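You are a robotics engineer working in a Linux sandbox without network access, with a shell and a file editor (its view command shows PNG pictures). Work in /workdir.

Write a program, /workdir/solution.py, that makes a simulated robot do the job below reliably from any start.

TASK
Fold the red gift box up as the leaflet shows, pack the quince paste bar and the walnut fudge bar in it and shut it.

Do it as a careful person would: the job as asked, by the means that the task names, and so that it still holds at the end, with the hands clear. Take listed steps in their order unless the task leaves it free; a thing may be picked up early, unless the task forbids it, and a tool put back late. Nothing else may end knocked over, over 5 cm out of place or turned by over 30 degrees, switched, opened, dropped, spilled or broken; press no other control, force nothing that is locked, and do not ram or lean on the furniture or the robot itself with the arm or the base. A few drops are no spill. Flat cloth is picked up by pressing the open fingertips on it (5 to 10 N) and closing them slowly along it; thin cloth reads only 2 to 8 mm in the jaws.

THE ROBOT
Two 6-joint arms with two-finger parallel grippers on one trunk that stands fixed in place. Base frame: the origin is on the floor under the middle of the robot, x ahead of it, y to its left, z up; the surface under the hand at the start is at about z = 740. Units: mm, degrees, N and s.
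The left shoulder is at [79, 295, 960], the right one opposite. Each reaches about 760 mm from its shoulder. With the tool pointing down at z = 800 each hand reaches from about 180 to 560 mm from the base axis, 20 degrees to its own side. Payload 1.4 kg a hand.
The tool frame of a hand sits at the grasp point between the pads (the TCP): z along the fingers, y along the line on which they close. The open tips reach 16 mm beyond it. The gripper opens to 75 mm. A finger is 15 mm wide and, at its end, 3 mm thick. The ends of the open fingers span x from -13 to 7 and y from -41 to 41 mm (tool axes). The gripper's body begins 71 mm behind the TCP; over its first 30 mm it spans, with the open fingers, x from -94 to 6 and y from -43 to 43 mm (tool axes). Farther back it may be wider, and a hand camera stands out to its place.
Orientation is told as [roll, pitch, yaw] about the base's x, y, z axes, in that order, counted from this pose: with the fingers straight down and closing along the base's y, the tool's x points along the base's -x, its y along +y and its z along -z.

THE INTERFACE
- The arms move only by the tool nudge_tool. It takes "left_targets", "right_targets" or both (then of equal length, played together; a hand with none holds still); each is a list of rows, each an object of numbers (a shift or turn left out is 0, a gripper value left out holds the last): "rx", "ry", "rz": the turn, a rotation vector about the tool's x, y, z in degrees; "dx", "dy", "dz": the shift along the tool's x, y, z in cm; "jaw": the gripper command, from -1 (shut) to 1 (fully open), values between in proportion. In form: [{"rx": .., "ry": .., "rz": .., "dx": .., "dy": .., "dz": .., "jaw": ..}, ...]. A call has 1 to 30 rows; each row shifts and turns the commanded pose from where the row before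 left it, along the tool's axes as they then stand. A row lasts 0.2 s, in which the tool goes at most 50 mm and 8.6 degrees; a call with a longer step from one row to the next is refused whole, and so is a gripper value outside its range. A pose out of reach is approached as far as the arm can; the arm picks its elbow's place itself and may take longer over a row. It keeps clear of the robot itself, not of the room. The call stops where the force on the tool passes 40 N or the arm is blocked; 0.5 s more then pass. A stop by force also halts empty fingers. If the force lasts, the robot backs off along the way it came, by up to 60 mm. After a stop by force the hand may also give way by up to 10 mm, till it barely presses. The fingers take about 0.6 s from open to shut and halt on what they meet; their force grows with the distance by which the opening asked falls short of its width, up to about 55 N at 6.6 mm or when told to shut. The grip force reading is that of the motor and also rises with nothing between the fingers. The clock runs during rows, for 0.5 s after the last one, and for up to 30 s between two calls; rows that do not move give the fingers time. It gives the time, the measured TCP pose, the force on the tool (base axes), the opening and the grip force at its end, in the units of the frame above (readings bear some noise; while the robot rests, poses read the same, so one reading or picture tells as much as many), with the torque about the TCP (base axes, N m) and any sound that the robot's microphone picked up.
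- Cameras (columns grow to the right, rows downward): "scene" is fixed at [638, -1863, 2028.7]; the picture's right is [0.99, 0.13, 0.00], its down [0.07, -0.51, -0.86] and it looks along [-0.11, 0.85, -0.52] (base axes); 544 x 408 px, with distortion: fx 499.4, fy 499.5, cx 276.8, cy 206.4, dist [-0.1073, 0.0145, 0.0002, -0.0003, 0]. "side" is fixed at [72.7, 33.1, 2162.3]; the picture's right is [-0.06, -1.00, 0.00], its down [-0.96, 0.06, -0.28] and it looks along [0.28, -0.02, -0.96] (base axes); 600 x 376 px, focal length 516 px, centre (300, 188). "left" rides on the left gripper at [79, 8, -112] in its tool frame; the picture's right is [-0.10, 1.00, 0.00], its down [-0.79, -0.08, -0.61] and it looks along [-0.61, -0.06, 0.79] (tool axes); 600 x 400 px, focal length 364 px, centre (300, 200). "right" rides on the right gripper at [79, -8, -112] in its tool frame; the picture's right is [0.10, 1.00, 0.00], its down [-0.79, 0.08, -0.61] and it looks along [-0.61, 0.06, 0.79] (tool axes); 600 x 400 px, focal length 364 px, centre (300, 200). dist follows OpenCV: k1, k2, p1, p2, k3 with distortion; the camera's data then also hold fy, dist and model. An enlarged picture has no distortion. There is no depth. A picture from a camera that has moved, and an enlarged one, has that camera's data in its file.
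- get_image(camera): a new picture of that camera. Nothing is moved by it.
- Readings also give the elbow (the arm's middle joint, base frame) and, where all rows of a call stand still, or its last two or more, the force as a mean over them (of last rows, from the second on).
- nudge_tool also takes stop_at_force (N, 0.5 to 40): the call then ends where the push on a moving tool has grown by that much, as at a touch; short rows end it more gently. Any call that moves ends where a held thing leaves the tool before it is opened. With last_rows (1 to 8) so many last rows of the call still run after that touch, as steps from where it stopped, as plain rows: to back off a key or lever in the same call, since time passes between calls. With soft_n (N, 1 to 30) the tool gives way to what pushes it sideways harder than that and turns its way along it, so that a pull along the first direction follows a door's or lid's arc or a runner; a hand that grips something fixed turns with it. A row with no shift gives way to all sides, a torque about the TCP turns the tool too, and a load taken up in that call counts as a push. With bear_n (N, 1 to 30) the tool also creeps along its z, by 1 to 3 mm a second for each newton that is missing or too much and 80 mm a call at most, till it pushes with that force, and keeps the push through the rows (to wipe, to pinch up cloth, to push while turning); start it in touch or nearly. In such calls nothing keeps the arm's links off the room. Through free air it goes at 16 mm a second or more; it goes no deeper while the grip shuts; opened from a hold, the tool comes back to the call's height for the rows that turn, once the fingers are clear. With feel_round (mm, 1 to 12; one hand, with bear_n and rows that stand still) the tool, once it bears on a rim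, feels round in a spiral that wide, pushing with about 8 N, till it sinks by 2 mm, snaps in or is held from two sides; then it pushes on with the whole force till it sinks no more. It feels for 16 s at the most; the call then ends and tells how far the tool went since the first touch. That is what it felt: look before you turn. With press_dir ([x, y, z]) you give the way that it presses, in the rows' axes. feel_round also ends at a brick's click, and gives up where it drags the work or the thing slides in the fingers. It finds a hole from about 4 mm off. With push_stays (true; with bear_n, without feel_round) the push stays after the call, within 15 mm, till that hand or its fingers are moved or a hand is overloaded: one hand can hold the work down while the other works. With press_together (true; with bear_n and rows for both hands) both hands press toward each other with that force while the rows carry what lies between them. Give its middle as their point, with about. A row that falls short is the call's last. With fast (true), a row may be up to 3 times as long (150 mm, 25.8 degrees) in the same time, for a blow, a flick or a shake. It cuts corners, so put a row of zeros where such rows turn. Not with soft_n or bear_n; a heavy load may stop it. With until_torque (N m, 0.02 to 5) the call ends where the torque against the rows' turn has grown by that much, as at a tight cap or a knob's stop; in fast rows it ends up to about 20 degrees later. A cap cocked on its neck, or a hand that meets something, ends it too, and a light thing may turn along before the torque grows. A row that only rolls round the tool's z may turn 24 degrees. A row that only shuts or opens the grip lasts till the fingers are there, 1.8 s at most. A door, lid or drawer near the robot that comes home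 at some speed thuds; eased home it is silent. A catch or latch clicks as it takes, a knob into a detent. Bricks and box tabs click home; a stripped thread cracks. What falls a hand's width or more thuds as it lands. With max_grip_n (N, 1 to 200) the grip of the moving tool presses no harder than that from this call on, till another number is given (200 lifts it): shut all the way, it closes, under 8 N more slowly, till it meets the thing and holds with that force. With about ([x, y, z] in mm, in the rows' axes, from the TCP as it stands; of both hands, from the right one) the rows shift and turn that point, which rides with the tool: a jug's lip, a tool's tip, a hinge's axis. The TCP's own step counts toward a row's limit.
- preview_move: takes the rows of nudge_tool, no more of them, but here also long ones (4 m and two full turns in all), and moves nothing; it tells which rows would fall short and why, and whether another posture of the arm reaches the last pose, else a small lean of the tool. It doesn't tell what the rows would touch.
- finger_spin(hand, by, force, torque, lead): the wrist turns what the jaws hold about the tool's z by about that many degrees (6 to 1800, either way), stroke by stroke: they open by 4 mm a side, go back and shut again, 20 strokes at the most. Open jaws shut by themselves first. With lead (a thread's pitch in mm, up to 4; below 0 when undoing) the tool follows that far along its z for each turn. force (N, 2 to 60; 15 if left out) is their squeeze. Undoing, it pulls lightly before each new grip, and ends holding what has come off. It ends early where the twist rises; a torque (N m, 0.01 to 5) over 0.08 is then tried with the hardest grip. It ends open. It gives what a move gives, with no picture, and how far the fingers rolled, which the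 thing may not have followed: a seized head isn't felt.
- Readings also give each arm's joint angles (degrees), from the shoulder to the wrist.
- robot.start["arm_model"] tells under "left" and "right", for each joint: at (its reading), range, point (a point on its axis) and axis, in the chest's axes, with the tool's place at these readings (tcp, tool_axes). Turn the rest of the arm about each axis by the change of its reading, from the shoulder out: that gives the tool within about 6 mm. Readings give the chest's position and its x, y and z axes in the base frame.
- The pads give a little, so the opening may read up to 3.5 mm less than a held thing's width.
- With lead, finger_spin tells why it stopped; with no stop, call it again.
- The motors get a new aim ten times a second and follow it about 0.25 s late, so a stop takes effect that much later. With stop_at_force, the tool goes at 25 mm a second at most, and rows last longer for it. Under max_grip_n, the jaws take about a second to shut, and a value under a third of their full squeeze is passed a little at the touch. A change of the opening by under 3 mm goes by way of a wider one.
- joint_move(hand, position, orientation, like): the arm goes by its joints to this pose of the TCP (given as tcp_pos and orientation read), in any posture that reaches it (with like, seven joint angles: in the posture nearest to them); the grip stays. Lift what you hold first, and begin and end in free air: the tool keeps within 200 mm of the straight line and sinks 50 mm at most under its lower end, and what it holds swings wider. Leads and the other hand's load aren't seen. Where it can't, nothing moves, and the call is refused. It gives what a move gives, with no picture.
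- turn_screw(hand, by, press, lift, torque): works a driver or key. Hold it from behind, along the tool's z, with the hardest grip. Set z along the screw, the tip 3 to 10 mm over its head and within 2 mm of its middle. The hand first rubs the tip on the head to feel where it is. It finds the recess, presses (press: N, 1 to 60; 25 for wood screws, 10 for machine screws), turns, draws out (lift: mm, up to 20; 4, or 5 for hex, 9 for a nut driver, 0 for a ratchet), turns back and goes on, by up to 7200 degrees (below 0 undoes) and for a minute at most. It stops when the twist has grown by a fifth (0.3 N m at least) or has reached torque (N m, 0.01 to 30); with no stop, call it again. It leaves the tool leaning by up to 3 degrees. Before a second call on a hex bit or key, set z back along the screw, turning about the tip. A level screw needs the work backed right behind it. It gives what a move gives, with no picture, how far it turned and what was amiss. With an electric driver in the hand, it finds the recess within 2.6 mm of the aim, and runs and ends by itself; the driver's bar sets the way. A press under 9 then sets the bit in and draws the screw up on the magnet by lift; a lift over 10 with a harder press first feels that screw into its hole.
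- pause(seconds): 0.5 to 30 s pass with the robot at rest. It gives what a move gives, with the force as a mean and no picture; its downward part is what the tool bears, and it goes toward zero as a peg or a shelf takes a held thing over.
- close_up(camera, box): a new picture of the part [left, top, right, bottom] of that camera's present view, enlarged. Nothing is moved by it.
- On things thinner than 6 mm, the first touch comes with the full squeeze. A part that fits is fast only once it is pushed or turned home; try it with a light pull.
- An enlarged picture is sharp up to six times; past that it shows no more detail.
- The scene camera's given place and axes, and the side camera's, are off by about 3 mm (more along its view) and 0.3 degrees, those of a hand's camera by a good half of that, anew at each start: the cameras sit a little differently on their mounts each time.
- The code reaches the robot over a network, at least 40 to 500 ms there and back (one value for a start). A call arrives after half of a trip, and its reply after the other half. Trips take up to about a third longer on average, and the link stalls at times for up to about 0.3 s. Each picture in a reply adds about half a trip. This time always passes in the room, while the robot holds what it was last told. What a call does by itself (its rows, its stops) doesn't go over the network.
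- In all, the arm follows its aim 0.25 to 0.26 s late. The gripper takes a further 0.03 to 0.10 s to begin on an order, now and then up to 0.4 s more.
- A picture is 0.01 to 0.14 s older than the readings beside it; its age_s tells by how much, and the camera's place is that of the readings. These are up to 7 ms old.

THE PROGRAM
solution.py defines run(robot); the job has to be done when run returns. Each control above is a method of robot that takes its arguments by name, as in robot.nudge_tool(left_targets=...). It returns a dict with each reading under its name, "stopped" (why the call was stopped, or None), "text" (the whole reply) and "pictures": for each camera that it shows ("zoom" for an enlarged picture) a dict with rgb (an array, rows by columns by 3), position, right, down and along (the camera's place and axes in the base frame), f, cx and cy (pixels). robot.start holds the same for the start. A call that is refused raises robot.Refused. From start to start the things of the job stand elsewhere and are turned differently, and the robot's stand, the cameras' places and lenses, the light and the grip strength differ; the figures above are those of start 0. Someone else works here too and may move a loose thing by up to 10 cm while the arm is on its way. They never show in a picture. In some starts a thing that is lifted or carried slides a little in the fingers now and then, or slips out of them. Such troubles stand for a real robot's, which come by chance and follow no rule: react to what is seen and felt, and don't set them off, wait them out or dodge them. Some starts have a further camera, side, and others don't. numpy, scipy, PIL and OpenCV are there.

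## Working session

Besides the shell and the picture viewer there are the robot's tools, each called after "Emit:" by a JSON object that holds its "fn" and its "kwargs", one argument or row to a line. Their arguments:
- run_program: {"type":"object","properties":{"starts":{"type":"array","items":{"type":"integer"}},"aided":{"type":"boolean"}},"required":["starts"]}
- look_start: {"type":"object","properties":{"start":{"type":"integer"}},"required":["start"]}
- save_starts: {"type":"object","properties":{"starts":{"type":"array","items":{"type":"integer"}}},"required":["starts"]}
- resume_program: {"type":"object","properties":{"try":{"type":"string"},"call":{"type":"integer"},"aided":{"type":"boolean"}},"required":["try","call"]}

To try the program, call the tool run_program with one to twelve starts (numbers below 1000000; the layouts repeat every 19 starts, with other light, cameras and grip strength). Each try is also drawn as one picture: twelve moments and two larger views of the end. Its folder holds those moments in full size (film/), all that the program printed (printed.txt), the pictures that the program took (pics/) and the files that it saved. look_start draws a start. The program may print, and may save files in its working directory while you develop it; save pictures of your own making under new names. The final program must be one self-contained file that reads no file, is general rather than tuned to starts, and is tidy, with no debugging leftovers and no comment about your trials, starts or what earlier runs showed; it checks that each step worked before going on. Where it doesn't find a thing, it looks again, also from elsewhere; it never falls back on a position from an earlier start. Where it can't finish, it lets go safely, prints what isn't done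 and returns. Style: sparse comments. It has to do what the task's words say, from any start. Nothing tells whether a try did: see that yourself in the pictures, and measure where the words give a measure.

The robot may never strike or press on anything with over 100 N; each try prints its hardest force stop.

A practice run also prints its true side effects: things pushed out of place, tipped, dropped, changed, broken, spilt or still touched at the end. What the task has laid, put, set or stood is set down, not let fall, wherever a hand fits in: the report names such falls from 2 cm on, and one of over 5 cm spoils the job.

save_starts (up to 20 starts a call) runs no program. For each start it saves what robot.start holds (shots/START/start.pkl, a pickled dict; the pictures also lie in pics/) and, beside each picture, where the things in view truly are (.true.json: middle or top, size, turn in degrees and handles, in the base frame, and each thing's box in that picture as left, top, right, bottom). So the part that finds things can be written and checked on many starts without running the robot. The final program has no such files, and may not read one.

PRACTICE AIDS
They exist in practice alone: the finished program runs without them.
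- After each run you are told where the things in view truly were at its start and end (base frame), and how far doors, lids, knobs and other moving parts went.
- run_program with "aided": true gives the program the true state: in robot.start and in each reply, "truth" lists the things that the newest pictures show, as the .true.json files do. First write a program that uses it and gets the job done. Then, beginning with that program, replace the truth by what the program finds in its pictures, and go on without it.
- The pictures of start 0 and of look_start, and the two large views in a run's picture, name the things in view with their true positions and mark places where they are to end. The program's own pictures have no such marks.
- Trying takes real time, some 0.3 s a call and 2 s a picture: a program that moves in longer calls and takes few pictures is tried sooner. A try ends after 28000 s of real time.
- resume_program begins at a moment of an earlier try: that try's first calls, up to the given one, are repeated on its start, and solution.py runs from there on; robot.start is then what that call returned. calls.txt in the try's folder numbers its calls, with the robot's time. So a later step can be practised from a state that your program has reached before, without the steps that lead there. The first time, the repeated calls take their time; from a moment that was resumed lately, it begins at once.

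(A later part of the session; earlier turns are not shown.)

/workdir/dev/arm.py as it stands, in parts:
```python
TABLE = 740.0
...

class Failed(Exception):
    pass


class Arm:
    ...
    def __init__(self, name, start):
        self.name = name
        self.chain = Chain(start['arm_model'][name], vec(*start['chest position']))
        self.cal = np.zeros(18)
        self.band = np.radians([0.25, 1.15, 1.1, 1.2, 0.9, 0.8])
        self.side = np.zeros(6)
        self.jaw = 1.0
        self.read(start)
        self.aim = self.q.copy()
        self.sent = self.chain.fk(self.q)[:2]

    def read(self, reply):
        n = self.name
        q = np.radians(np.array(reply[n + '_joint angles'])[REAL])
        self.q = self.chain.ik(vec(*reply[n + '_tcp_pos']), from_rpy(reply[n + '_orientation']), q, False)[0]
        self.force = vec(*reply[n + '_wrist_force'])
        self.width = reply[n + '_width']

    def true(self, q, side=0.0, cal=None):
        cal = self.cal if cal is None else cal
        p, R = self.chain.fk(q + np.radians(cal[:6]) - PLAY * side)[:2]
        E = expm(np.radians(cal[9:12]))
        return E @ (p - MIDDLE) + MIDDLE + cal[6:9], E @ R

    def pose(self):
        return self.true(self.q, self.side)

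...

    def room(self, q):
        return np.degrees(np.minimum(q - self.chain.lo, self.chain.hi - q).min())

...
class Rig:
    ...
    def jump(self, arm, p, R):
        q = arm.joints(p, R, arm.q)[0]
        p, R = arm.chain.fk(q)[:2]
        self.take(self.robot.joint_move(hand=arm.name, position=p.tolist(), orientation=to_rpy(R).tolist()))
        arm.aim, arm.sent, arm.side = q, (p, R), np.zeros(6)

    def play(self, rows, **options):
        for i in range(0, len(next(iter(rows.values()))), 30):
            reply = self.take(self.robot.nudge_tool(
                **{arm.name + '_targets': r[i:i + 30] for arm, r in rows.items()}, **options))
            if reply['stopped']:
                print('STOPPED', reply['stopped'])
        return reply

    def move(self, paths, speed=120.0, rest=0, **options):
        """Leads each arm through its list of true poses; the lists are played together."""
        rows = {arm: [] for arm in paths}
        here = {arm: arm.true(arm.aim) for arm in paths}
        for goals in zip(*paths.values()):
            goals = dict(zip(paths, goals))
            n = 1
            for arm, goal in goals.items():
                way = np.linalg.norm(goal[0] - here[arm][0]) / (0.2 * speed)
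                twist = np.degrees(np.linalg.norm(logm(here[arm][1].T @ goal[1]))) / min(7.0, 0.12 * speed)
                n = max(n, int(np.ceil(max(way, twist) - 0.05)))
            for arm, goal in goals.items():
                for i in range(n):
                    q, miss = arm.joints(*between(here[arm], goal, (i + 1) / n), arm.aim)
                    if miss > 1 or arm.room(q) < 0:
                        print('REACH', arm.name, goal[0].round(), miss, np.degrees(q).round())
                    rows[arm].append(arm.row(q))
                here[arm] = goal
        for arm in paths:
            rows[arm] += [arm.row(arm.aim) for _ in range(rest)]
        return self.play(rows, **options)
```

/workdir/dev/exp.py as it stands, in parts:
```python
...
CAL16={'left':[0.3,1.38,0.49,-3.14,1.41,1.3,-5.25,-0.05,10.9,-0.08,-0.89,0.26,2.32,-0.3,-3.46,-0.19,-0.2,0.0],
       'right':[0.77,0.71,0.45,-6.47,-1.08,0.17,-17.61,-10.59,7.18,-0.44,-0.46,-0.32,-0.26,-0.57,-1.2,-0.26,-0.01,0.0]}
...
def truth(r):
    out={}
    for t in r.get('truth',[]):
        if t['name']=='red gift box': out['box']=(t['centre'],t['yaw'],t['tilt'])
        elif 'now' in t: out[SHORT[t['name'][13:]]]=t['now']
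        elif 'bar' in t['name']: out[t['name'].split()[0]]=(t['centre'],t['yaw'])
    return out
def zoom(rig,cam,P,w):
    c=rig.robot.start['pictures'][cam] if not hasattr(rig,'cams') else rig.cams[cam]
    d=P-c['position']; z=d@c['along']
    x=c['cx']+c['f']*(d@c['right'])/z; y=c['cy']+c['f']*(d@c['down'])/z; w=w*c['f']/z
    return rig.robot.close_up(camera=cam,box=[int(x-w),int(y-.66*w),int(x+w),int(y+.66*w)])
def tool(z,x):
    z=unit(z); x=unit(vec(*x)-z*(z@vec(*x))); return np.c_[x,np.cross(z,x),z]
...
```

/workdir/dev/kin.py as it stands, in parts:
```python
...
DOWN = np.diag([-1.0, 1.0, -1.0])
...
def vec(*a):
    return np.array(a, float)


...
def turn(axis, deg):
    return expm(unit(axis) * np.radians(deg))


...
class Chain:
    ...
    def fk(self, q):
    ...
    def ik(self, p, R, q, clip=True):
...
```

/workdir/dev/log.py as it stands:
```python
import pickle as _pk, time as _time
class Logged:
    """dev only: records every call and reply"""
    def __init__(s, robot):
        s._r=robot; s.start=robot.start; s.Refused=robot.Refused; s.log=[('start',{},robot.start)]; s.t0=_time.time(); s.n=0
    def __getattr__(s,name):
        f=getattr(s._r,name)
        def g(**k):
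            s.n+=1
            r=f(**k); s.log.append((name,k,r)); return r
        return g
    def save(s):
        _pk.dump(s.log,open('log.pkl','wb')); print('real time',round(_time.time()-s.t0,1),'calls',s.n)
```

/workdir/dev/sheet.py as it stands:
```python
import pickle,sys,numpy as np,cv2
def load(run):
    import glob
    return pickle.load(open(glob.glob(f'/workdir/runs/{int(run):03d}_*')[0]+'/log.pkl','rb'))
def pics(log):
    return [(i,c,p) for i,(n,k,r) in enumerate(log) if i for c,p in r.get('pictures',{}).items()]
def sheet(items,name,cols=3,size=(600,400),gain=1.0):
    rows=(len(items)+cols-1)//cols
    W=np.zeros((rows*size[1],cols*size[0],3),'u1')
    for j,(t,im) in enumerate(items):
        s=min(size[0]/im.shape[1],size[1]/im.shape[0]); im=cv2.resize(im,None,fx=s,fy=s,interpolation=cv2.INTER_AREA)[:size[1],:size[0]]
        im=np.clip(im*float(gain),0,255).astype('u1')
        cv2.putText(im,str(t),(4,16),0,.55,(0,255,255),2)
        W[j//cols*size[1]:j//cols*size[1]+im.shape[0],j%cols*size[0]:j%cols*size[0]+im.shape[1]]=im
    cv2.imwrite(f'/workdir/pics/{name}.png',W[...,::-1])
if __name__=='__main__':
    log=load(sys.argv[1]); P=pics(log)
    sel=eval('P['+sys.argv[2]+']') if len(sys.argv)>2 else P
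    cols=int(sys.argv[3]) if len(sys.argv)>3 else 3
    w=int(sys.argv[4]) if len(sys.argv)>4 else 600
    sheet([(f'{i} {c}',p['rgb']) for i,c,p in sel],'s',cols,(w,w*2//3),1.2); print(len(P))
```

Emit:
{"fn": "run_program", "kwargs": {
  "starts": [16],
  "aided": true
}}

```text
start 16: the program ran to its end; ended at 34 s after 34 calls; force stops 0; side effects: gift box is still touched; picture: runs/005_start16/film.png
truly, at the start (base frame, mm): red gift box middle [363.0, -12.0, 741.0], turned -96.0 degrees; quince paste bar middle [473.0, 336.0, 749.0], turned -87.0 degrees; red gift box inside top [367.0, -12.0, 743.0], turned -96.0 degrees; walnut fudge bar middle [471.0, -267.0, 749.0], turned 3.0 degrees; red gift box left front ear middle [291.0, 106.0, 741.0], turned to -0.0 degrees (shut 90.0, open 0.0); red gift box right wall top middle [346.0, -168.0, 741.0], turned to 0.0 degrees (shut 90.0, open 0.0); red gift box right inner wall middle [342.0, -203.0, 741.0], turned to 0.0 degrees (shut 90.0, open 0.0); red gift box right outer wall middle [350.0, -132.0, 741.0], turned to -0.0 degrees (shut 90.0, open 0.0); red gift box left outer wall middle [376.0, 108.0, 741.0], turned to -0.0 degrees (shut 90.0, open 0.0); red gift box left wall top middle [380.0, 144.0, 741.0], turned to 0.0 degrees (shut 90.0, open 0.0); red gift box left inner wall middle [384.0, 179.0, 741.0], turned to 0.0 degrees (shut 90.0, open 0.0); red gift box right front ear middle [266.0, -111.0, 741.0], turned to -0.0 degrees (shut 90.0, open 0.0); red gift box right back ear middle [436.0, -130.0, 741.0], turned to 0.0 degrees (shut 90.0, open 0.0); red gift box front wall middle [277.0, -2.0, 741.0], turned to 0.0 degrees (shut 90.0, open 0.0); red gift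 box left back ear middle [460.0, 87.0, 741.0], turned to 0.0 degrees (shut 90.0, open 0.0); red gift box right lid wing middle [522.0, -131.0, 741.0], turned to 0.0 degrees (shut 90.0, open 0.0)
truly, at the end (base frame, mm): red gift box middle [363.0, -8.0, 741.0], turned -96.0 degrees; quince paste bar middle [473.0, 336.0, 749.0], turned -87.0 degrees; red gift box inside top [367.0, -9.0, 743.0], turned -96.0 degrees; walnut fudge bar middle [471.0, -267.0, 749.0], turned 3.0 degrees; red gift box right outer wall middle [349.0, -129.0, 741.0], turned to 0.0 degrees (shut 90.0, open 0.0); red gift box back wall middle [449.0, -18.0, 741.0], turned to 0.0 degrees (shut 90.0, open 0.0); red gift box front wall middle [277.0, 1.0, 742.0], turned to 0.0 degrees (shut 90.0, open 0.0); red gift box right back ear middle [435.0, -126.0, 741.0], turned to 0.0 degrees (shut 90.0, open 0.0); red gift box right front ear middle [266.0, -107.0, 742.0], turned to 0.0 degrees (shut 90.0, open 0.0); red gift box left inner wall middle [385.0, 182.0, 742.0], turned to -0.0 degrees (shut 90.0, open 0.0); red gift box left wall top middle [381.0, 147.0, 742.0], turned to -0.0 degrees (shut 90.0, open 0.0); red gift box left outer wall middle [377.0, 112.0, 742.0], turned to 0.1 degrees (shut 90.0, open 0.0); red gift box right inner wall middle [341.0, -199.0, 742.0], turned to -0.0 degrees (shut 90.0, open 0.0); red gift box left back ear middle [460.0, 90.0, 742.0], turned to 0.0 degrees (shut 90.0, open 0.0); red gift box left front ear middle [291.0, 109.0, 742.0], turned to 0.0 degrees (shut 90.0, open 0.0); red gift box lid middle [533.0, -28.0, 741.0], turned to -0.0 degrees (shut 90.0, open 0.0)
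truly, parts that move: red gift box left front ear turns from 90 (shut) to 0 (open) degrees: -0 at the start, -0 to -0 on the way, 0 at the end; red gift box right wall top turns from 90 (shut) to 0 (open) degrees: 0 at the start, 0 to 0 on the way, -0 at the end; red gift box right inner wall turns from 90 (shut) to 0 (open) degrees: 0 at the start, 0 to 0 on the way, -0 at the end; red gift box right outer wall turns from 90 (shut) to 0 (open) degrees: -0 at the start, -0 to -0 on the way, 0 at the end; red gift box left outer wall turns from 90 (shut) to 0 (open) degrees: -0 at the start, -0 to 0.1 on the way, 0.1 at the end; red gift box left wall top turns from 90 (shut) to 0 (open) degrees: 0 at the start, 0 to 0 on the way, -0 at the end; red gift box left inner wall turns from 90 (shut) to 0 (open) degrees: 0 at the start, 0 to 0 on the way, -0 at the end; red gift box right front ear turns from 90 (shut) to 0 (open) degrees: -0 at the start, -0 to -0 on the way, 0 at the end
0.  -0. -12.] F [ 1.9 -0.8 10. ] dq [ 0.1  1.7  0.1 -1.   2.2 -0.3] side [ 1.   1.   1.  -1.  -0.9  1. ]
    {'box': ([363.0, -9.0, 741.0], -96.0, 0)}
 left n 13 tip [-239.6   -1.6   -0.2] aim [-240.   -0.   -3.] F [-1.2  1.9 -0.2] dq [ 0.6  0.5 -0.5 -0.3  1.1  0.5] side [-0.9 -1.   0.9  1.  -1.  -1. ]
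-235 left n 14 tip [-235.7    0.4   -0.6] aim [-235.   -0.   -3.] F [-1.6  2.1 -0.3] dq [ 0.2  0.3 -0.2  0.1  0.9 -0. ] side [ 1. -1.  1. -1. -1.  1.]
-230 left n 15 tip [-233.9    1.    -0.4] aim [-230.   -0.   -3.] F [-4.2  3.3  2. ] dq [ 0.6  0.3 -0.  -0.1  0.6 -0.1] side [ 1. -1.  1. -1. -1.  1.]
-225 left n 16 tip [-230.5    1.9   -0.6] aim [-225.   -0.   -3.] F [-3.4  4.   2.5] dq [ 0.8  0.4 -0.   0.   0.3  0. ] side [ 1. -1.  1. -1. -1.  1.]
-220 left n 17 tip [-228.3    1.8   -0.3] aim [-220.   -0.   -3.] F [-5.   3.4  1.8] dq [ 1.1  0.6 -0.1 -0.   0.   0.3] side [ 1. -1.  1. -1. -1.  1.]
-215 left n 18 tip [-228.     1.9   -0.4] aim [-215.   -0.   -3.] F [-7.6  3.5  3.3] dq [ 1.5  0.7 -0.  -0.4 -0.7  0.7] side [ 1. -1.  1. -1. -1.  1.]
    {'box': ([363.0, -9.0, 741.0], -96.0, 0)}
(-215, 5) left n 21 tip [-228.    -2.5    0.6] aim [-215.   -0.    5.] F [-5.7  1.3 -2.9] dq [ 1.2 -0.4 -0.  -0.5 -1.4  0.7] side [ 1.  -1.   0.6  1.  -1.   1. ]
    {'box': ([363.0, -9.0, 741.0], -96.0, 0)}
(-215, 12) left n 23 tip [-216.2   -3.6    8.7] aim [-215.   -0.   12.] F [-0.6  2.  -2.3] dq [-0.1 -0.4 -0.3 -0.2 -0.1 -0.1] side [ 1.  -1.   0.2  1.  -1.   1. ]
    {'box': ([363.0, -9.0, 741.0], -96.0, 0), 'outerL': 0.1}
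(-214, 20) left n 25 tip [-215.3   -5.    17.3] aim [-214.   -0.   20.] F [ 0.2  0.4 -2.2] dq [-0.  -0.4 -0.3 -0.5  0.  -0.2] side [ 1.  -1.  -0.4  1.  -1.   1. ]
    {'box': ([363.0, -9.0, 741.0], -96.0, 0), 'outerL': 0.1}
(-210, 35) left n 27 tip [-210.5   -2.2   32.5] aim [-210.   -0.   35.] F [ 0.4 -0.1 -2.3] dq [-0.1 -0.5  0.1 -0.4  0.1 -0.5] side [ 1. -1. -1.  1. -1.  1.]
    {'box': ([363.0, -9.0, 741.0], -96.0, 0), 'outerL': 0.1}
(-200, 55) left n 29 tip [-202.3   -2.8   52.5] aim [-200.   -0.   55.] F [-0.3 -1.1 -2.3] dq [ 0.2 -0.3 -0.3 -0.3  0.1 -0.1] side [ 1. -1. -1.  1. -1.  1.]
    {'box': ([363.0, -9.0, 741.0], -96.0, 0), 'outerL': 0.1}
(-180, 70) left n 31 tip [-181.9   -2.    68.4] aim [-180.   -0.   70.] F [-0.8 -0.5 -2.1] dq [ 0.1 -0.2 -0.1 -0.4  0.1 -0.2] side [ 1. -1. -1.  1. -1.  1.]
    {'box': ([363.0, -9.0, 741.0], -96.0, 0), 'outerL': 0.1}
    {'box': ([363.0, -8.0, 741.0], -96.0, 0), 'outerL': 0.1}
real time 76.4 calls 34
```

```bash
cd /workdir; head -20 runs/005_start16/printed.txt; python3 dev/sheet.py 5 :6
```

```text
 left n 3 tip [-242.7   -0.8   57.1] aim [-240.   -0.   60.] F [ 0.7 -5.   0.2] dq [ 0.3 -0.  -0.5  0.7 -0.5  0. ] side [-0.8  1.  -1.  -1.  -1.  -1. ]
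 right n 3 tip [32.7 -1.7 58.3] aim [30. -0. 60.] F [ 1.7 -3.4  1. ] dq [-0.2  0.  -0.2 -0.3 -0.2  0.3] side [ 1.  1. -1. -1. -1.  1.]
20 left n 4 tip [-241.1   -1.9   18.6] aim [-240.   -0.   20.] F [-0.3  1.2  2. ] dq [ 0.3  0.1 -0.6  0.5  0.1  0.5] side [-0.8  1.   1.  -1.  -1.  -1. ]
20 right n 4 tip [29.8 -0.9 19.2] aim [30. -0. 20.] F [-0.3  0.3  1.8] dq [-0.2 -0.1 -0.1  0.2  0.3 -0.3] side [ 1.   1.   1.  -1.  -0.9  1. ]
12 left n 5 tip [-240.9   -1.4   10.5] aim [-240.   -0.   12.] F [0.2 0.6 2.4] dq [ 0.3  0.1 -0.5  0.6  0.2  0.4] side [-0.9  1.   1.  -1.  -1.  -1. ]
12 right n 5 tip [29.4 -0.9 10. ] aim [30. -0. 12.] F [0.2 1.3 2.1] dq [-0.3 -0.3 -0.   0.4  0.3 -0.4] side [ 1.   1.   1.  -1.  -0.9  1. ]
8 left n 6 tip [-241.2   -1.7    6.2] aim [-240.   -0.    8.] F [0.7 0.1 1.9] dq [ 0.3 -0.1 -0.4  0.4  0.1  0.5] side [-0.9  1.   1.  -1.  -1.  -1. ]
8 right n 6 tip [29.  -0.3  7. ] aim [30. -0.  8.] F [ 0.7 -0.3  2.6] dq [-0.3 -0.3  0.2  0.2  0.2 -0.3] side [ 1.   1.   1.  -1.  -0.9  1. ]
4 left n 7 tip [-241.2   -1.4    2.6] aim [-240.   -0.    4.] F [-0.7  0.   1.3] dq [ 0.3 -0.  -0.4  0.4  0.1  0.5] side [-0.9  1.   1.  -1.  -1.  -1. ]
4 right n 7 tip [29.2  0.   3.8] aim [30. -0.  4.] F [0.1 1.  1.8] dq [-0.2 -0.1  0.1  0.2  0.3 -0.3] side [ 1.   1.   1.  -1.  -0.9  1. ]
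0 left n 8 tip [-241.1   -1.7   -0.5] aim [-240.   -0.    0.] F [-1.   0.5  3.9] dq [ 0.4  0.2 -0.6  0.5  0.2  0.5] side [-0.9  1.   1.  -1.  -1.  -1. ]
0 right n 8 tip [28.6  0.1  2.7] aim [30. -0.  0.] F [0.4 0.5 4. ] dq [-0.2  0.3  0.   0.   0.5 -0.3] side [ 1.   1.   1.  -1.  -0.9  1. ]
-4 left n 9 tip [-241.1   -1.6   -0.7] aim [-240.   -0.   -4.] F [-0.7  0.3  6. ] dq [ 0.4  0.8 -0.5 -0.1  0.2  0.5] side [-0.9  1.   1.  -1.  -1.  -1. ]
-4 right n 9 tip [27.4  0.2  2.6] aim [30. -0. -4.] F [2.3 0.1 5.1] dq [-0.2  0.8  0.1 -0.3  0.9 -0.4] side [ 1.   1.   1.  -1.  -0.9  1. ]
-8 left n 10 tip [-240.4   -1.6   -0.8] aim [-240.   -0.   -8.] F [-0.9  0.1  6.6] dq [ 0.5  1.2 -0.5 -0.7  0.6  0.6] side [-0.9  1.   1.  -1.  -1.  -1. ]
-8 right n 10 tip [26.4  0.1  2.6] aim [30. -0. -8.] F [ 1.9 -0.2  8.3] dq [-0.1  1.2  0.1 -0.7  1.5 -0.3] side [ 1.   1.   1.  -1.  -0.9  1. ]
-12 left n 11 tip [-239.8   -1.7   -1. ] aim [-240.   -0.  -12.] F [-1.6 -0.4 10.3] dq [ 0.6  1.7 -0.5 -1.3  1.   0.6] side [-0.9  1.   1.  -1.  -1.  -1. ]
-12 right n 11 tip [25.8  0.1  2.4] aim [ 30.  -0. -12.] F [ 1.9 -0.8 10. ] dq [ 0.1  1.7  0.1 -1.   2.2 -0.3] side [ 1.   1.   1.  -1.  -0.9  1. ]
    {'box': ([363.0, -9.0, 741.0], -96.0, 0)}
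 left n 13 tip [-239.6   -1.6   -0.2] aim [-240.   -0.   -3.] F [-1.2  1.9 -0.2] dq [ 0.6  0.5 -0.5 -0.3  1.1  0.5] side [-0.9 -1.   0.9  1.  -1.  -1. ]
10
```

View /workdir/pics/s.png

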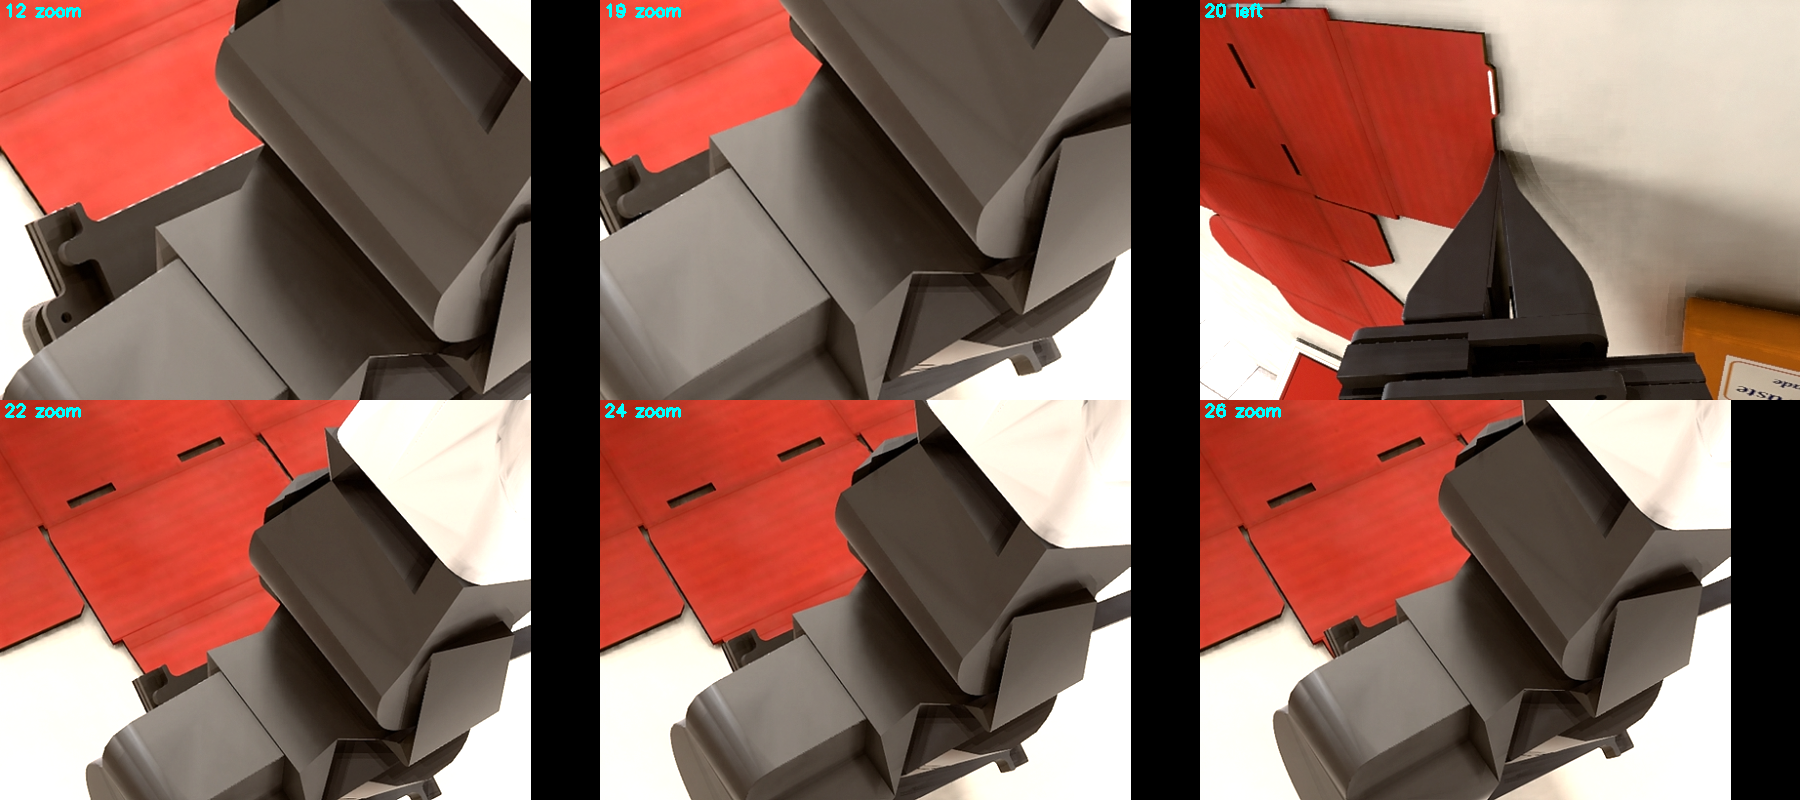

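```bash
cd /workdir; cat > dev/e4.py <<'E'
def go(robot):
    rig=Rig(robot); L,R=rig.arms
    for a,s in ((L,1),(R,-1)):
        a.cal=np.array(CAL16[a.name]); rig.jump(a,vec(330,s*300,930),DOWN); a.jaw=-1
    B=turn([0,0,1],-96); b=vec(363,-12,740)
    def W(u,v,w): return B@vec(u,v,w)+b
    off={L:vec(0,0,16),R:vec(0,0,16)}
    def st(a,tag=''):
        p,Rt=a.pose(); tip=B.T@(p+Rt@off[a]-b); p2,R2=a.true(a.aim); t2=B.T@(p2+R2@off[a]-b)
        print(tag,a.name,'n',robot.n,'tip',tip,'aim',t2,'F',B.T@a.force)
    def P(a,u,v,w,Rt): return W(u,v,w)-Rt@off[a],Rt
    def look(c=W(-100,0,20),w=200,cam='side'):
        t=truth(zoom(rig,cam,c,w)); print('   ',{k:v for k,v in t.items() if v and k not in('quince','walnut')}); return t
    def hz(a,X,w):
        p,Rt=a.pose(); s=1 if a is L else -1
        c=p+Rt@vec(79,8*s,-112); Rc=Rt@np.c_[[-.1*s,1,0],[-.79,-.08*s,-.61],[-.61,-.06*s,.79]]
        d=Rc.T@(X-c); x=300+364*d[0]/d[2];y=200+364*d[1]/d[2]
        r=robot.close_up(camera=a.name,box=[int(x-w),int(y-w*2/3),int(x+w),int(y+w*2/3)]); r['poses']=[k.pose() for k in rig.arms]; return r
    # tip shape
    Rr=tool([0,1,-.45],[0,.45,1])
    rig.move({R:[(vec(400,-60,800),Rr)],L:[(vec(400,20,800),DOWN)]},rest=2)
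    hz(R,vec(400,20,800),60);hz(R,vec(400,20,830),170)
    L.jaw=-0.3
    rig.move({L:[(vec(400,20,800),DOWN@turn([0,0,1],-80))]},rest=2)
    hz(R,vec(400,20,800),60);hz(R,vec(400,20,830),170)
    Rr=tool(B@vec(-.3,0,-1),B@vec(0,-1,0))
    rig.move({L:[(vec(400,150,860),DOWN)],R:[P(R,40,0,60,Rr)]})
    rig.move({R:[P(R,40,0,10,Rr),P(R,40,0,-12,Rr)]},60)
    def attempt(tag,Rl,jaw,o,push,edge=-223.7,v=0):
        nonlocal b
        t=look(); 
        if 'box' in t: b=vec(*t['box'][0][:2],740)
        print('=====',tag)
        off[L]=o; L.jaw=jaw
        rig.move({L:[P(L,edge-14,v,50,Rl)]})
        rig.move({L:[P(L,edge-14,v,10,Rl),P(L,edge-14,v,-4,Rl)]},50); st(L,'down')
        rig.move({L:[P(L,edge+push,v,-3,Rl)]},25,rest=1); st(L,'in')
        for du,w in ((0,4),(0,9),(1,20)):
            rig.move({L:[P(L,edge+push+du,v,w,Rl)]},20); st(L,w)
        t=truth(robot.get_image(camera='left')); print('   ',{k:v for k,v in t.items() if v and k not in('quince','walnut')})
        rig.move({L:[P(L,edge-25,v,25,Rl),P(L,edge-25,v,60,Rl)]},80)
    attempt('pad 10',tool(B@vec(.18,0,-1),B@vec(0,-1,0)),0.9,vec(0,35.6,16),9)
    attempt('pad 25',tool(B@vec(.45,0,-1),B@vec(0,-1,0)),0.9,vec(0,35.6,16),9)
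    attempt('closed 0',tool(B@vec(0,0,-1),B@vec(0,-1,0)),-1,vec(0,0,16),7)
    attempt('x 15',tool(B@vec(.27,0,-1),B@vec(1,0,0)),-1,vec(6,0,16),9)
    attempt('x 35',tool(B@vec(.7,0,-1),B@vec(1,0,0)),-1,vec(6,0,16),9)
    attempt('pad 10 hard',tool(B@vec(.18,0,-1),B@vec(0,-1,0)),0.9,vec(0,35.6,16),18)
    look()
E
cat dev/log.py dev/kin.py dev/boxm.py dev/arm.py dev/exp.py dev/e4.py > solution.py
```

```text
(no output)
```

Emit:
{"fn": "run_program", "kwargs": {
  "starts": [16],
  "aided": true
}}

```text
start 16: the program crashed; ended at 6 s after 4 calls; force stops 1, the hardest at 40 N; side effects: gift box right roll is still touched; picture: runs/006_start16/film.png
truly, at the start (base frame, mm): red gift box middle [363.0, -12.0, 741.0], turned -96.0 degrees; quince paste bar middle [473.0, 336.0, 749.0], turned -87.0 degrees; red gift box inside top [367.0, -12.0, 743.0], turned -96.0 degrees; walnut fudge bar middle [471.0, -267.0, 749.0], turned 3.0 degrees; red gift box left front ear middle [291.0, 106.0, 741.0], turned to -0.0 degrees (shut 90.0, open 0.0); red gift box right wall top middle [346.0, -168.0, 741.0], turned to 0.0 degrees (shut 90.0, open 0.0); red gift box right inner wall middle [342.0, -203.0, 741.0], turned to 0.0 degrees (shut 90.0, open 0.0); red gift box right outer wall middle [350.0, -132.0, 741.0], turned to -0.0 degrees (shut 90.0, open 0.0); red gift box left outer wall middle [376.0, 108.0, 741.0], turned to -0.0 degrees (shut 90.0, open 0.0); red gift box left wall top middle [380.0, 144.0, 741.0], turned to 0.0 degrees (shut 90.0, open 0.0); red gift box left inner wall middle [384.0, 179.0, 741.0], turned to 0.0 degrees (shut 90.0, open 0.0); red gift box right front ear middle [266.0, -111.0, 741.0], turned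 to -0.0 degrees (shut 90.0, open 0.0); red gift box right back ear middle [436.0, -130.0, 741.0], turned to 0.0 degrees (shut 90.0, open 0.0); red gift box front wall middle [277.0, -2.0, 741.0], turned to 0.0 degrees (shut 90.0, open 0.0); red gift box left back ear middle [460.0, 87.0, 741.0], turned to 0.0 degrees (shut 90.0, open 0.0); red gift box right lid wing middle [522.0, -131.0, 741.0], turned to 0.0 degrees (shut 90.0, open 0.0)
truly, at the end (base frame, mm): red gift box middle [365.0, -5.0, 742.0], turned -98.0 degrees; quince paste bar middle [473.0, 336.0, 749.0], turned -87.0 degrees; red gift box inside top [369.0, -5.0, 743.0], turned -98.0 degrees; walnut fudge bar middle [471.0, -267.0, 749.0], turned 3.0 degrees; red gift box right outer wall middle [349.0, -125.0, 742.0], turned to -0.0 degrees (shut 90.0, open 0.0); red gift box back wall middle [451.0, -16.0, 742.0], turned to 0.0 degrees (shut 90.0, open 0.0); red gift box right back ear middle [435.0, -124.0, 742.0], turned to 0.1 degrees (shut 90.0, open 0.0); red gift box left outer wall middle [382.0, 115.0, 741.0], turned to 0.0 degrees (shut 90.0, open 0.0); red gift box left back ear middle [464.0, 92.0, 742.0], turned to 0.0 degrees (shut 90.0, open 0.0); red gift box right wall top middle [344.0, -160.0, 742.0], turned to 0.3 degrees (shut 90.0, open 0.0); red gift box front wall middle [280.0, 7.0, 742.0], turned to -0.0 degrees (shut 90.0, open 0.0); red gift box right front ear middle [266.0, -101.0, 742.0], turned to 0.0 degrees (shut 90.0, open 0.0); red gift box left wall top middle [386.0, 151.0, 741.0], turned to 0.0 degrees (shut 90.0, open 0.0); red gift box left front ear middle [296.0, 115.0, 742.0], turned to 0.0 degrees (shut 90.0, open 0.0); red gift box right inner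 wall middle [339.0, -195.0, 742.0], turned to -0.0 degrees (shut 90.0, open 0.0); red gift box left inner wall middle [391.0, 186.0, 742.0], turned to 0.0 degrees (shut 90.0, open 0.0)
truly, parts that move: red gift box left front ear turns from 90 (shut) to 0 (open) degrees: -0 at the start, -0 to -0 on the way, 0 at the end; red gift box right wall top turns from 90 (shut) to 0 (open) degrees: 0 at the start, 0 to 0.3 on the way, 0.3 at the end; red gift box right inner wall turns from 90 (shut) to 0 (open) degrees: 0 at the start, 0 to 0 on the way, -0 at the end; red gift box right outer wall turns from 90 (shut) to 0 (open) degrees: -0 at the start, -0 to -0 on the way, -0 at the end; red gift box left outer wall turns from 90 (shut) to 0 (open) degrees: -0 at the start, -0 to -0 on the way, 0 at the end; red gift box left wall top turns from 90 (shut) to 0 (open) degrees: 0 at the start, 0 to 0 on the way, 0 at the end; red gift box left inner wall turns from 90 (shut) to 0 (open) degrees: 0 at the start, 0 to 0 on the way, 0 at the end; red gift box right front ear turns from 90 (shut) to 0 (open) degrees: -0 at the start, -0 to -0 on the way, 0 at the end
REACH right [400. -60. 800.] 0.00036415164026626124 [ 12.  53. 115.  -8.  28. 118.]
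STOPPED stopped in row 18 (right hand): the force on the tool passed its limit at 40 N (the readings are from after the stop); the commanded pose is now the measured one
real time 9.3 calls 4
Traceback (most recent call last):
  File "solution.py", line 293, in run
    try: go(robot)
         ~~^^^^^^^
  File "solution.py", line 316, in go
    hz(R,vec(400,20,800),60);hz(R,vec(400,20,830),170)
    ~~^^^^^^^^^^^^^^^^^^^^^^
  File "solution.py", line 312, in hz
    r=robot.close_up(camera=a.name,box=[int(x-w),int(y-w*2/3),int(x+w),int(y+w*2/3)]); r['poses']=[k.pose() for k in rig.arms]; return r
  File "solution.py", line 10, in g
    r=f(**k); s.log.append((name,k,r)); return r
Refused: -15 is not a number from 0 to 400
```

```bash
cd /workdir; python3 - <<'E'
s=open('dev/arm.py').read()
s=s.replace('''    def room(self, q):''','''    def balls(self, q):
        """Spheres (x, y, z, radius) round the hand without its fingertips, its camera and the forearm."""
        p, R = self.true(q)
        points = self.chain.fk(q)[3]
        points = points + (p + R @ vec(-44.5, 0, -131) - points[5])
        out = [np.c_[p + HAND[:, :3] @ R.T, HAND[:, 3]], np.r_[points[4], 42], np.r_[points[3], 42]]
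        out += [np.r_[points[3] + (points[2] - points[3]) * s, 40] for s in (0.2, 0.4, 0.6, 0.8, 1)]
        return np.vstack(out)

    def room(self, q):''')
s=s.replace('''

class Failed''','''HAND = np.array([(x, y, -82, 12) for x in (-83, -44, -5) for y in (-32, 0, 32)]
                + [(-44.5, 0, z, 31) for z in (-105, -135, -170)]
                + [(79, 0, -112, 20), (40, 0, -118, 9), (5, 0, -124, 9)], float)


class Failed''',1)
s=s.replace('''                print('STOPPED', reply['stopped'])
''','''                raise Failed(reply['stopped'])
''')
s=s.replace('''                        print('REACH', arm.name, goal[0].round(), miss, np.degrees(q).round())
''','''                        print('REACH', arm.name, goal[0].round(), miss, np.degrees(q).round())
                    balls = arm.balls(q)
                    if (balls[:, 2] - balls[:, 3]).min() < TABLE:
                        raise Failed('low %s %s' % (arm.name, goal[0].round()))
''')
open('dev/arm.py','w').write(s)
s=open('dev/e4.py').read()
s=s.replace("Rr=tool([0,1,-.45],[0,.45,1])","Rr=tool([0,.75,-1],[0,-1,-.5])")
s=s.replace("rig.move({R:[(vec(400,-60,800),Rr)],L:[(vec(400,20,800),DOWN)]},rest=2)","rig.move({R:[(vec(400,-50,830),Rr)],L:[(vec(400,40,840),DOWN)]},rest=2)")
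s=s.replace("vec(400,20,800)","vec(400,40,840)").replace("vec(400,20,830),170","vec(400,40,860),130")
s=s.replace("box=[int(x-w),int(y-w*2/3),int(x+w),int(y+w*2/3)]","box=[max(0,int(x-w)),max(0,int(y-w*2/3)),min(600,int(x+w)),min(400,int(y+w*2/3))]")
open('dev/e4.py','w').write(s)
E
cat > dev/dry.py <<'E'
"""dry run of solution.py against a kinematic stand-in: prints reach warnings and clearances"""
import pickle,sys,numpy as np,builtins,os
ns={}; exec(open('solution.py').read(),ns)
st=pickle.load(open(f'shots/{sys.argv[1]}/start.pkl','rb'))
class Fake:
    class Refused(Exception): pass
    def __init__(s):
        s.start=st; s.r={k:v for k,v in st.items() if k!='pictures'}; s.t=0
        s.ch={h:ns['Chain'](st['arm_model'][h],np.array(st['chest position'])) for h in ('left','right')}
        s.pose={h:(np.array(st[h+'_tcp_pos']),ns['from_rpy'](st[h+'_orientation'])) for h in s.ch}; s.q={h:s.ch[h].q0 for h in s.ch}
        s.arms={h:ns['Arm'](h,st) for h in s.ch}
        for h in s.ch: s.arms[h].cal=np.array(ns['CAL16'][h])
    def put(s,h,p,R):
        s.pose[h]=p,R; s.q[h]=s.ch[h].ik(p,R,s.q[h])[0]; q=np.degrees(s.q[h])
        s.r.update({h+'_tcp_pos':list(p),h+'_orientation':list(ns['to_rpy'](R)),h+'_joint angles':list(np.insert(q,2,0))})
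    def joint_move(s,hand,position,orientation,**k):
        s.put(hand,np.array(position),ns['from_rpy'](orientation)); return dict(s.r)
    def nudge_tool(s,left_targets=None,right_targets=None,**k):
        m=1e9
        for i in range(len(left_targets or right_targets)):
            for h,rows in (('left',left_targets),('right',right_targets)):
                if rows:
                    r=rows[i];p,R=s.pose[h]; s.put(h,p+R@np.array([r.get(k,0) for k in('dx','dy','dz')])*10,R@ns['expm'](np.radians([r.get(k,0) for k in('rx','ry','rz')])))
            a,b=[s.arms[h].balls(s.q[h]) for h in s.ch]
            m=min(m,(np.linalg.norm(a[:,None,:3]-b[None,:,:3],axis=2)-a[:,None,3]-b[None,:,3]).min()); s.t+=.2
        s.t+=.7
        if m<10: builtins.print('ARMS CLOSE',round(m),np.round(s.pose['left'][0]),np.round(s.pose['right'][0]))
        return dict(s.r)
    def get_image(s,camera,**k): s.t+=.3; return dict(stopped=None,pictures={camera:st['pictures'][camera]})
    def close_up(s,camera,**k): s.t+=.3; return dict(stopped=None,pictures={'zoom':st['pictures'][camera]})
    def pause(s,seconds): s.t+=seconds; return dict(s.r)
ns['print']=lambda *a: builtins.print(*a) if (len(sys.argv)>2 or str(a[0]).startswith(('REACH','=='))) else None
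f=Fake(); os.chdir('/tmp'); ns['run'](f); print('sim time',f.t)
E
cat > mk.sh <<'E'
cat dev/log.py dev/kin.py dev/boxm.py dev/arm.py dev/exp.py dev/$1.py > solution.py && python3 dev/dry.py ${2:-16} 2>&1 | uniq | tail -30
E
sh mk.sh e4
```

```text
ARMS CLOSE -17 [398.  37. 846.] [410. -48. 822.]
ARMS CLOSE -9 [396. 156. 870.] [365. -69. 810.]
===== pad 10
===== pad 25
===== closed 0
===== x 15
===== x 35
===== pad 10 hard
sim time 85.70000000000041
```

```bash
cd /workdir; sed -i 's/vec(400,40,8/vec(400,75,8/g; s/rig.move({L:\[(vec(400,150,860),DOWN)\],R:\[P(R,40,0,60,Rr)\]})/rig.move({L:[(vec(400,220,860),DOWN)]}); rig.move({R:[P(R,40,0,60,Rr)]})/' dev/e4.py; sh mk.sh e4
```

```text
ARMS CLOSE -2 [400.  73. 845.] [410. -48. 822.]
===== pad 10
===== pad 25
===== closed 0
===== x 15
===== x 35
===== pad 10 hard
sim time 88.80000000000045
```

Emit:
{"fn": "run_program", "kwargs": {
  "starts": [16],
  "aided": true
}}

```text
start 16: the program ran to its end; ended at 83 s after 66 calls; force stops 0; side effects: gift box is still touched; picture: runs/007_start16/film.png
truly, at the start (base frame, mm): red gift box middle [363.0, -12.0, 741.0], turned -96.0 degrees; quince paste bar middle [473.0, 336.0, 749.0], turned -87.0 degrees; red gift box inside top [367.0, -12.0, 743.0], turned -96.0 degrees; walnut fudge bar middle [471.0, -267.0, 749.0], turned 3.0 degrees; red gift box left front ear middle [291.0, 106.0, 741.0], turned to -0.0 degrees (shut 90.0, open 0.0); red gift box right wall top middle [346.0, -168.0, 741.0], turned to 0.0 degrees (shut 90.0, open 0.0); red gift box right inner wall middle [342.0, -203.0, 741.0], turned to 0.0 degrees (shut 90.0, open 0.0); red gift box right outer wall middle [350.0, -132.0, 741.0], turned to -0.0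 degrees (shut 90.0, open 0.0); red gift box left outer wall middle [376.0, 108.0, 741.0], turned to -0.0 degrees (shut 90.0, open 0.0); red gift box left wall top middle [380.0, 144.0, 741.0], turned to 0.0 degrees (shut 90.0, open 0.0); red gift box left inner wall middle [384.0, 179.0, 741.0], turned to 0.0 degrees (shut 90.0, open 0.0); red gift box right front ear middle [266.0, -111.0, 741.0], turned to -0.0 degrees (shut 90.0, open 0.0); red gift box right back ear middle [436.0, -130.0, 741.0], turned to 0.0 degrees (shut 90.0, open 0.0); red gift box front wall middle [277.0, -2.0, 741.0], turned to 0.0 degrees (shut 90.0, open 0.0); red gift box left back ear middle [460.0, 87.0, 741.0], turned to 0.0 degrees (shut 90.0, open 0.0); red gift box right lid wing middle [522.0, -131.0, 741.0], turned to 0.0 degrees (shut 90.0, open 0.0)
truly, at the end (base frame, mm): red gift box middle [363.0, -11.0, 741.0], turned -96.0 degrees; quince paste bar middle [473.0, 336.0, 749.0], turned -87.0 degrees; red gift box inside top [367.0, -12.0, 743.0], turned -96.0 degrees; walnut fudge bar middle [471.0, -267.0, 749.0], turned 3.0 degrees; red gift box right outer wall middle [350.0, -132.0, 741.0], turned to 0.0 degrees (shut 90.0, open 0.0); red gift box left inner wall middle [384.0, 180.0, 743.0], turned to 0.9 degrees (shut 90.0, open 0.0); red gift box back wall middle [449.0, -21.0, 741.0], turned to 0.0 degrees (shut 90.0, open 0.0); red gift box front wall middle [278.0, -2.0, 741.0], turned to 0.0 degrees (shut 90.0, open 0.0); red gift box left wall top middle [381.0, 145.0, 742.0], turned to 0.8 degrees (shut 90.0, open 0.0); red gift box right back ear middle [436.0, -129.0, 742.0], turned to 0.0 degrees (shut 90.0, open 0.0); red gift box right front ear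 middle [267.0, -110.0, 742.0], turned to 0.0 degrees (shut 90.0, open 0.0); red gift box right wall top middle [346.0, -167.0, 742.0], turned to -0.0 degrees (shut 90.0, open 0.0); red gift box left outer wall middle [377.0, 109.0, 742.0], turned to 0.0 degrees (shut 90.0, open 0.0); red gift box right inner wall middle [342.0, -202.0, 742.0], turned to -0.0 degrees (shut 90.0, open 0.0); red gift box left front ear middle [291.0, 106.0, 742.0], turned to 0.0 degrees (shut 90.0, open 0.0); red gift box left back ear middle [460.0, 87.0, 742.0], turned to 0.0 degrees (shut 90.0, open 0.0)
truly, parts that move: red gift box left front ear turns from 90 (shut) to 0 (open) degrees: -0 at the start, -0 to -0 on the way, 0 at the end; red gift box right wall top turns from 90 (shut) to 0 (open) degrees: 0 at the start, 0 to 0 on the way, -0 at the end; red gift box right inner wall turns from 90 (shut) to 0 (open) degrees: 0 at the start, 0 to 0 on the way, -0 at the end; red gift box right outer wall turns from 90 (shut) to 0 (open) degrees: -0 at the start, -0 to -0 on the way, 0 at the end; red gift box left outer wall turns from 90 (shut) to 0 (open) degrees: -0 at the start, -0 to 5 on the way, 0 at the end; red gift box left wall top turns from 90 (shut) to 0 (open) degrees: 0 at the start, 0 to 3 on the way, 0.8 at the end; red gift box left inner wall turns from 90 (shut) to 0 (open) degrees: 0 at the start, 0 to 2.7 on the way, 0.9 at the end; red gift box right front ear turns from 90 (shut) to 0 (open) degrees: -0 at the start, -0 to -0 on the way, 0 at the end
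-12.0, 741.0], -96.0, 0), 'innerL': 2.4, 'topL': 2.8, 'outerL': 5.0}
    {'box': ([363.0, -12.0, 741.0], -96.0, 0), 'innerL': 0.9, 'topL': 0.8}
===== closed 0
down left n 32 tip [-238.5   -2.1   -1.6] aim [-237.7   -0.    -4. ] F [-1.   1.1  5.8]
in left n 33 tip [-226.2   -1.1   -1.7] aim [-216.7   -0.    -3. ] F [-2.7 -4.2  0.6]
4 left n 34 tip [-226.4   -1.2    1.5] aim [-216.7   -0.     4. ] F [-0.9 -0.4 -2.8]
9 left n 35 tip [-226.    -1.4    5.2] aim [-216.7   -0.     9. ] F [-1.3 -0.2 -2.4]
20 left n 36 tip [-222.4   -1.1   17.4] aim [-215.7   -0.    20. ] F [-0.4 -0.1 -2.4]
    {'box': ([363.0, -12.0, 741.0], -96.0, 0), 'innerL': 1.1, 'topL': 1.0}
    {'box': ([363.0, -12.0, 741.0], -96.0, 0), 'innerL': 1.1, 'topL': 1.0}
===== x 15
down left n 41 tip [-235.6   -4.5    2. ] aim [-237.7   -0.    -4. ] F [-1.6 -1.5  7.5]
in left n 42 tip [-224.4    8.8    2. ] aim [-214.7   -0.    -3. ] F [-5.7  3.4  2.4]
4 left n 43 tip [-224.4    3.9    2.3] aim [-214.7   -0.     4. ] F [-4.7  3.8 -0.8]
9 left n 44 tip [-224.2   -0.     3.9] aim [-214.7   -0.     9. ] F [-4.   3.2 -2.4]
20 left n 45 tip [-214.3   -2.9   18.4] aim [-213.7   -0.    20. ] F [-1.  -0.2 -2.5]
    {'box': ([363.0, -12.0, 741.0], -96.0, 0), 'innerL': 0.6, 'topL': 0.5}
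    {'box': ([363.0, -12.0, 741.0], -96.0, 0), 'innerL': 0.6, 'topL': 0.5}
===== x 35
down left n 50 tip [-237.3    0.6    6.1] aim [-237.7   -0.    -4. ] F [-0.4 -4.4  6.5]
in left n 51 tip [-227.     5.7    6.2] aim [-214.7   -0.    -3. ] F [-8.8  0.4  6. ]
4 left n 52 tip [-219.     3.2    6.6] aim [-214.7   -0.     4. ] F [-8.4  3.   3.4]
9 left n 53 tip [-216.2    0.3    7.5] aim [-214.7   -0.     9. ] F [-3.1  3.4 -1.2]
20 left n 54 tip [-212.2   -5.3   17.3] aim [-213.7   -0.    20. ] F [-2.1  2.3 -2.3]
    {'box': ([363.0, -11.0, 741.0], -96.0, 0)}
    {'box': ([363.0, -11.0, 741.0], -96.0, 0)}
===== pad 10 hard
down left n 59 tip [-238.7   -0.2   -1.2] aim [-237.7   -0.    -4. ] F [0.5 0.2 5.6]
in left n 60 tip [-221.7    2.2   -1.1] aim [-205.7   -0.    -3. ] F [-4.4 -5.2  1.6]
4 left n 61 tip [-221.8    2.8    0.4] aim [-205.7   -0.     4. ] F [-3.8  1.  -2.4]
9 left n 62 tip [-221.4    2.7    6.4] aim [-205.7   -0.     9. ] F [-3.6  1.5 -1.8]
20 left n 63 tip [-220.8    2.7   16. ] aim [-204.7   -0.    20. ] F [-3.6  0.5 -2.5]
    {'box': ([363.0, -11.0, 741.0], -96.0, 0), 'innerL': 2.7, 'topL': 3.0, 'outerL': 4.3}
    {'box': ([363.0, -11.0, 741.0], -96.0, 0), 'innerL': 0.9, 'topL': 0.8}
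real time 194.5 calls 66
```

```bash
cd /workdir; head -19 runs/007_start16/printed.txt; python3 dev/sheet.py 7 0:4+0 2 600; python3 - <<'E'
import sys; sys.path.insert(0,'dev'); import sheet
P=sheet.pics(sheet.load(7)); sheet.sheet([(i,p['rgb']) for i,c,p in [P[0],P[1],P[2],P[3],P[6],P[8]]],'s',3,(600,400),1.3)
E
```

```text
    {'box': ([363.0, -12.0, 741.0], -96.0, 0)}
===== pad 10
down left n 14 tip [-236.9   -2.2   -1.1] aim [-237.7   -0.    -4. ] F [0.2 0.1 6. ]
in left n 15 tip [-223.3   -0.2   -1.1] aim [-214.7   -0.    -3. ] F [-3.6 -5.   4.2]
4 left n 16 tip [-223.1    0.1    0.1] aim [-214.7   -0.     4. ] F [-3.9 -0.1 -3.5]
9 left n 17 tip [-223.     0.5    6.8] aim [-214.7   -0.     9. ] F [-2.9  0.3 -2.4]
20 left n 18 tip [-218.5   -1.5   16.7] aim [-213.7   -0.    20. ] F [-0.2 -0.5 -2.3]
    {'box': ([363.0, -12.0, 741.0], -96.0, 0), 'innerL': 1.1, 'topL': 0.9}
    {'box': ([363.0, -12.0, 741.0], -96.0, 0), 'innerL': 1.1, 'topL': 0.9}
===== pad 25
down left n 23 tip [-238.2   -1.6   -0.4] aim [-237.7   -0.    -4. ] F [-1.7  0.5  7.1]
in left n 24 tip [-226.     0.8   -0.1] aim [-214.7   -0.    -3. ] F [-4.   2.9  3.8]
4 left n 25 tip [-223.2   -0.1    0.5] aim [-214.7   -0.     4. ] F [-3.   1.  -1.2]
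9 left n 26 tip [-223.    -0.     4.4] aim [-214.7   -0.     9. ] F [-2.1  0.1 -2.5]
20 left n 27 tip [-222.3    0.6   15.9] aim [-213.7   -0.    20. ] F [-1.5 -0.1 -2.5]
    {'box': ([363.0, -12.0, 741.0], -96.0, 0), 'innerL': 2.4, 'topL': 2.8, 'outerL': 5.0}
    {'box': ([363.0, -12.0, 741.0], -96.0, 0), 'innerL': 0.9, 'topL': 0.8}
===== closed 0
down left n 32 tip [-238.5   -2.1   -1.6] aim [-237.7   -0.    -4. ] F [-1.   1.1  5.8]
17
```

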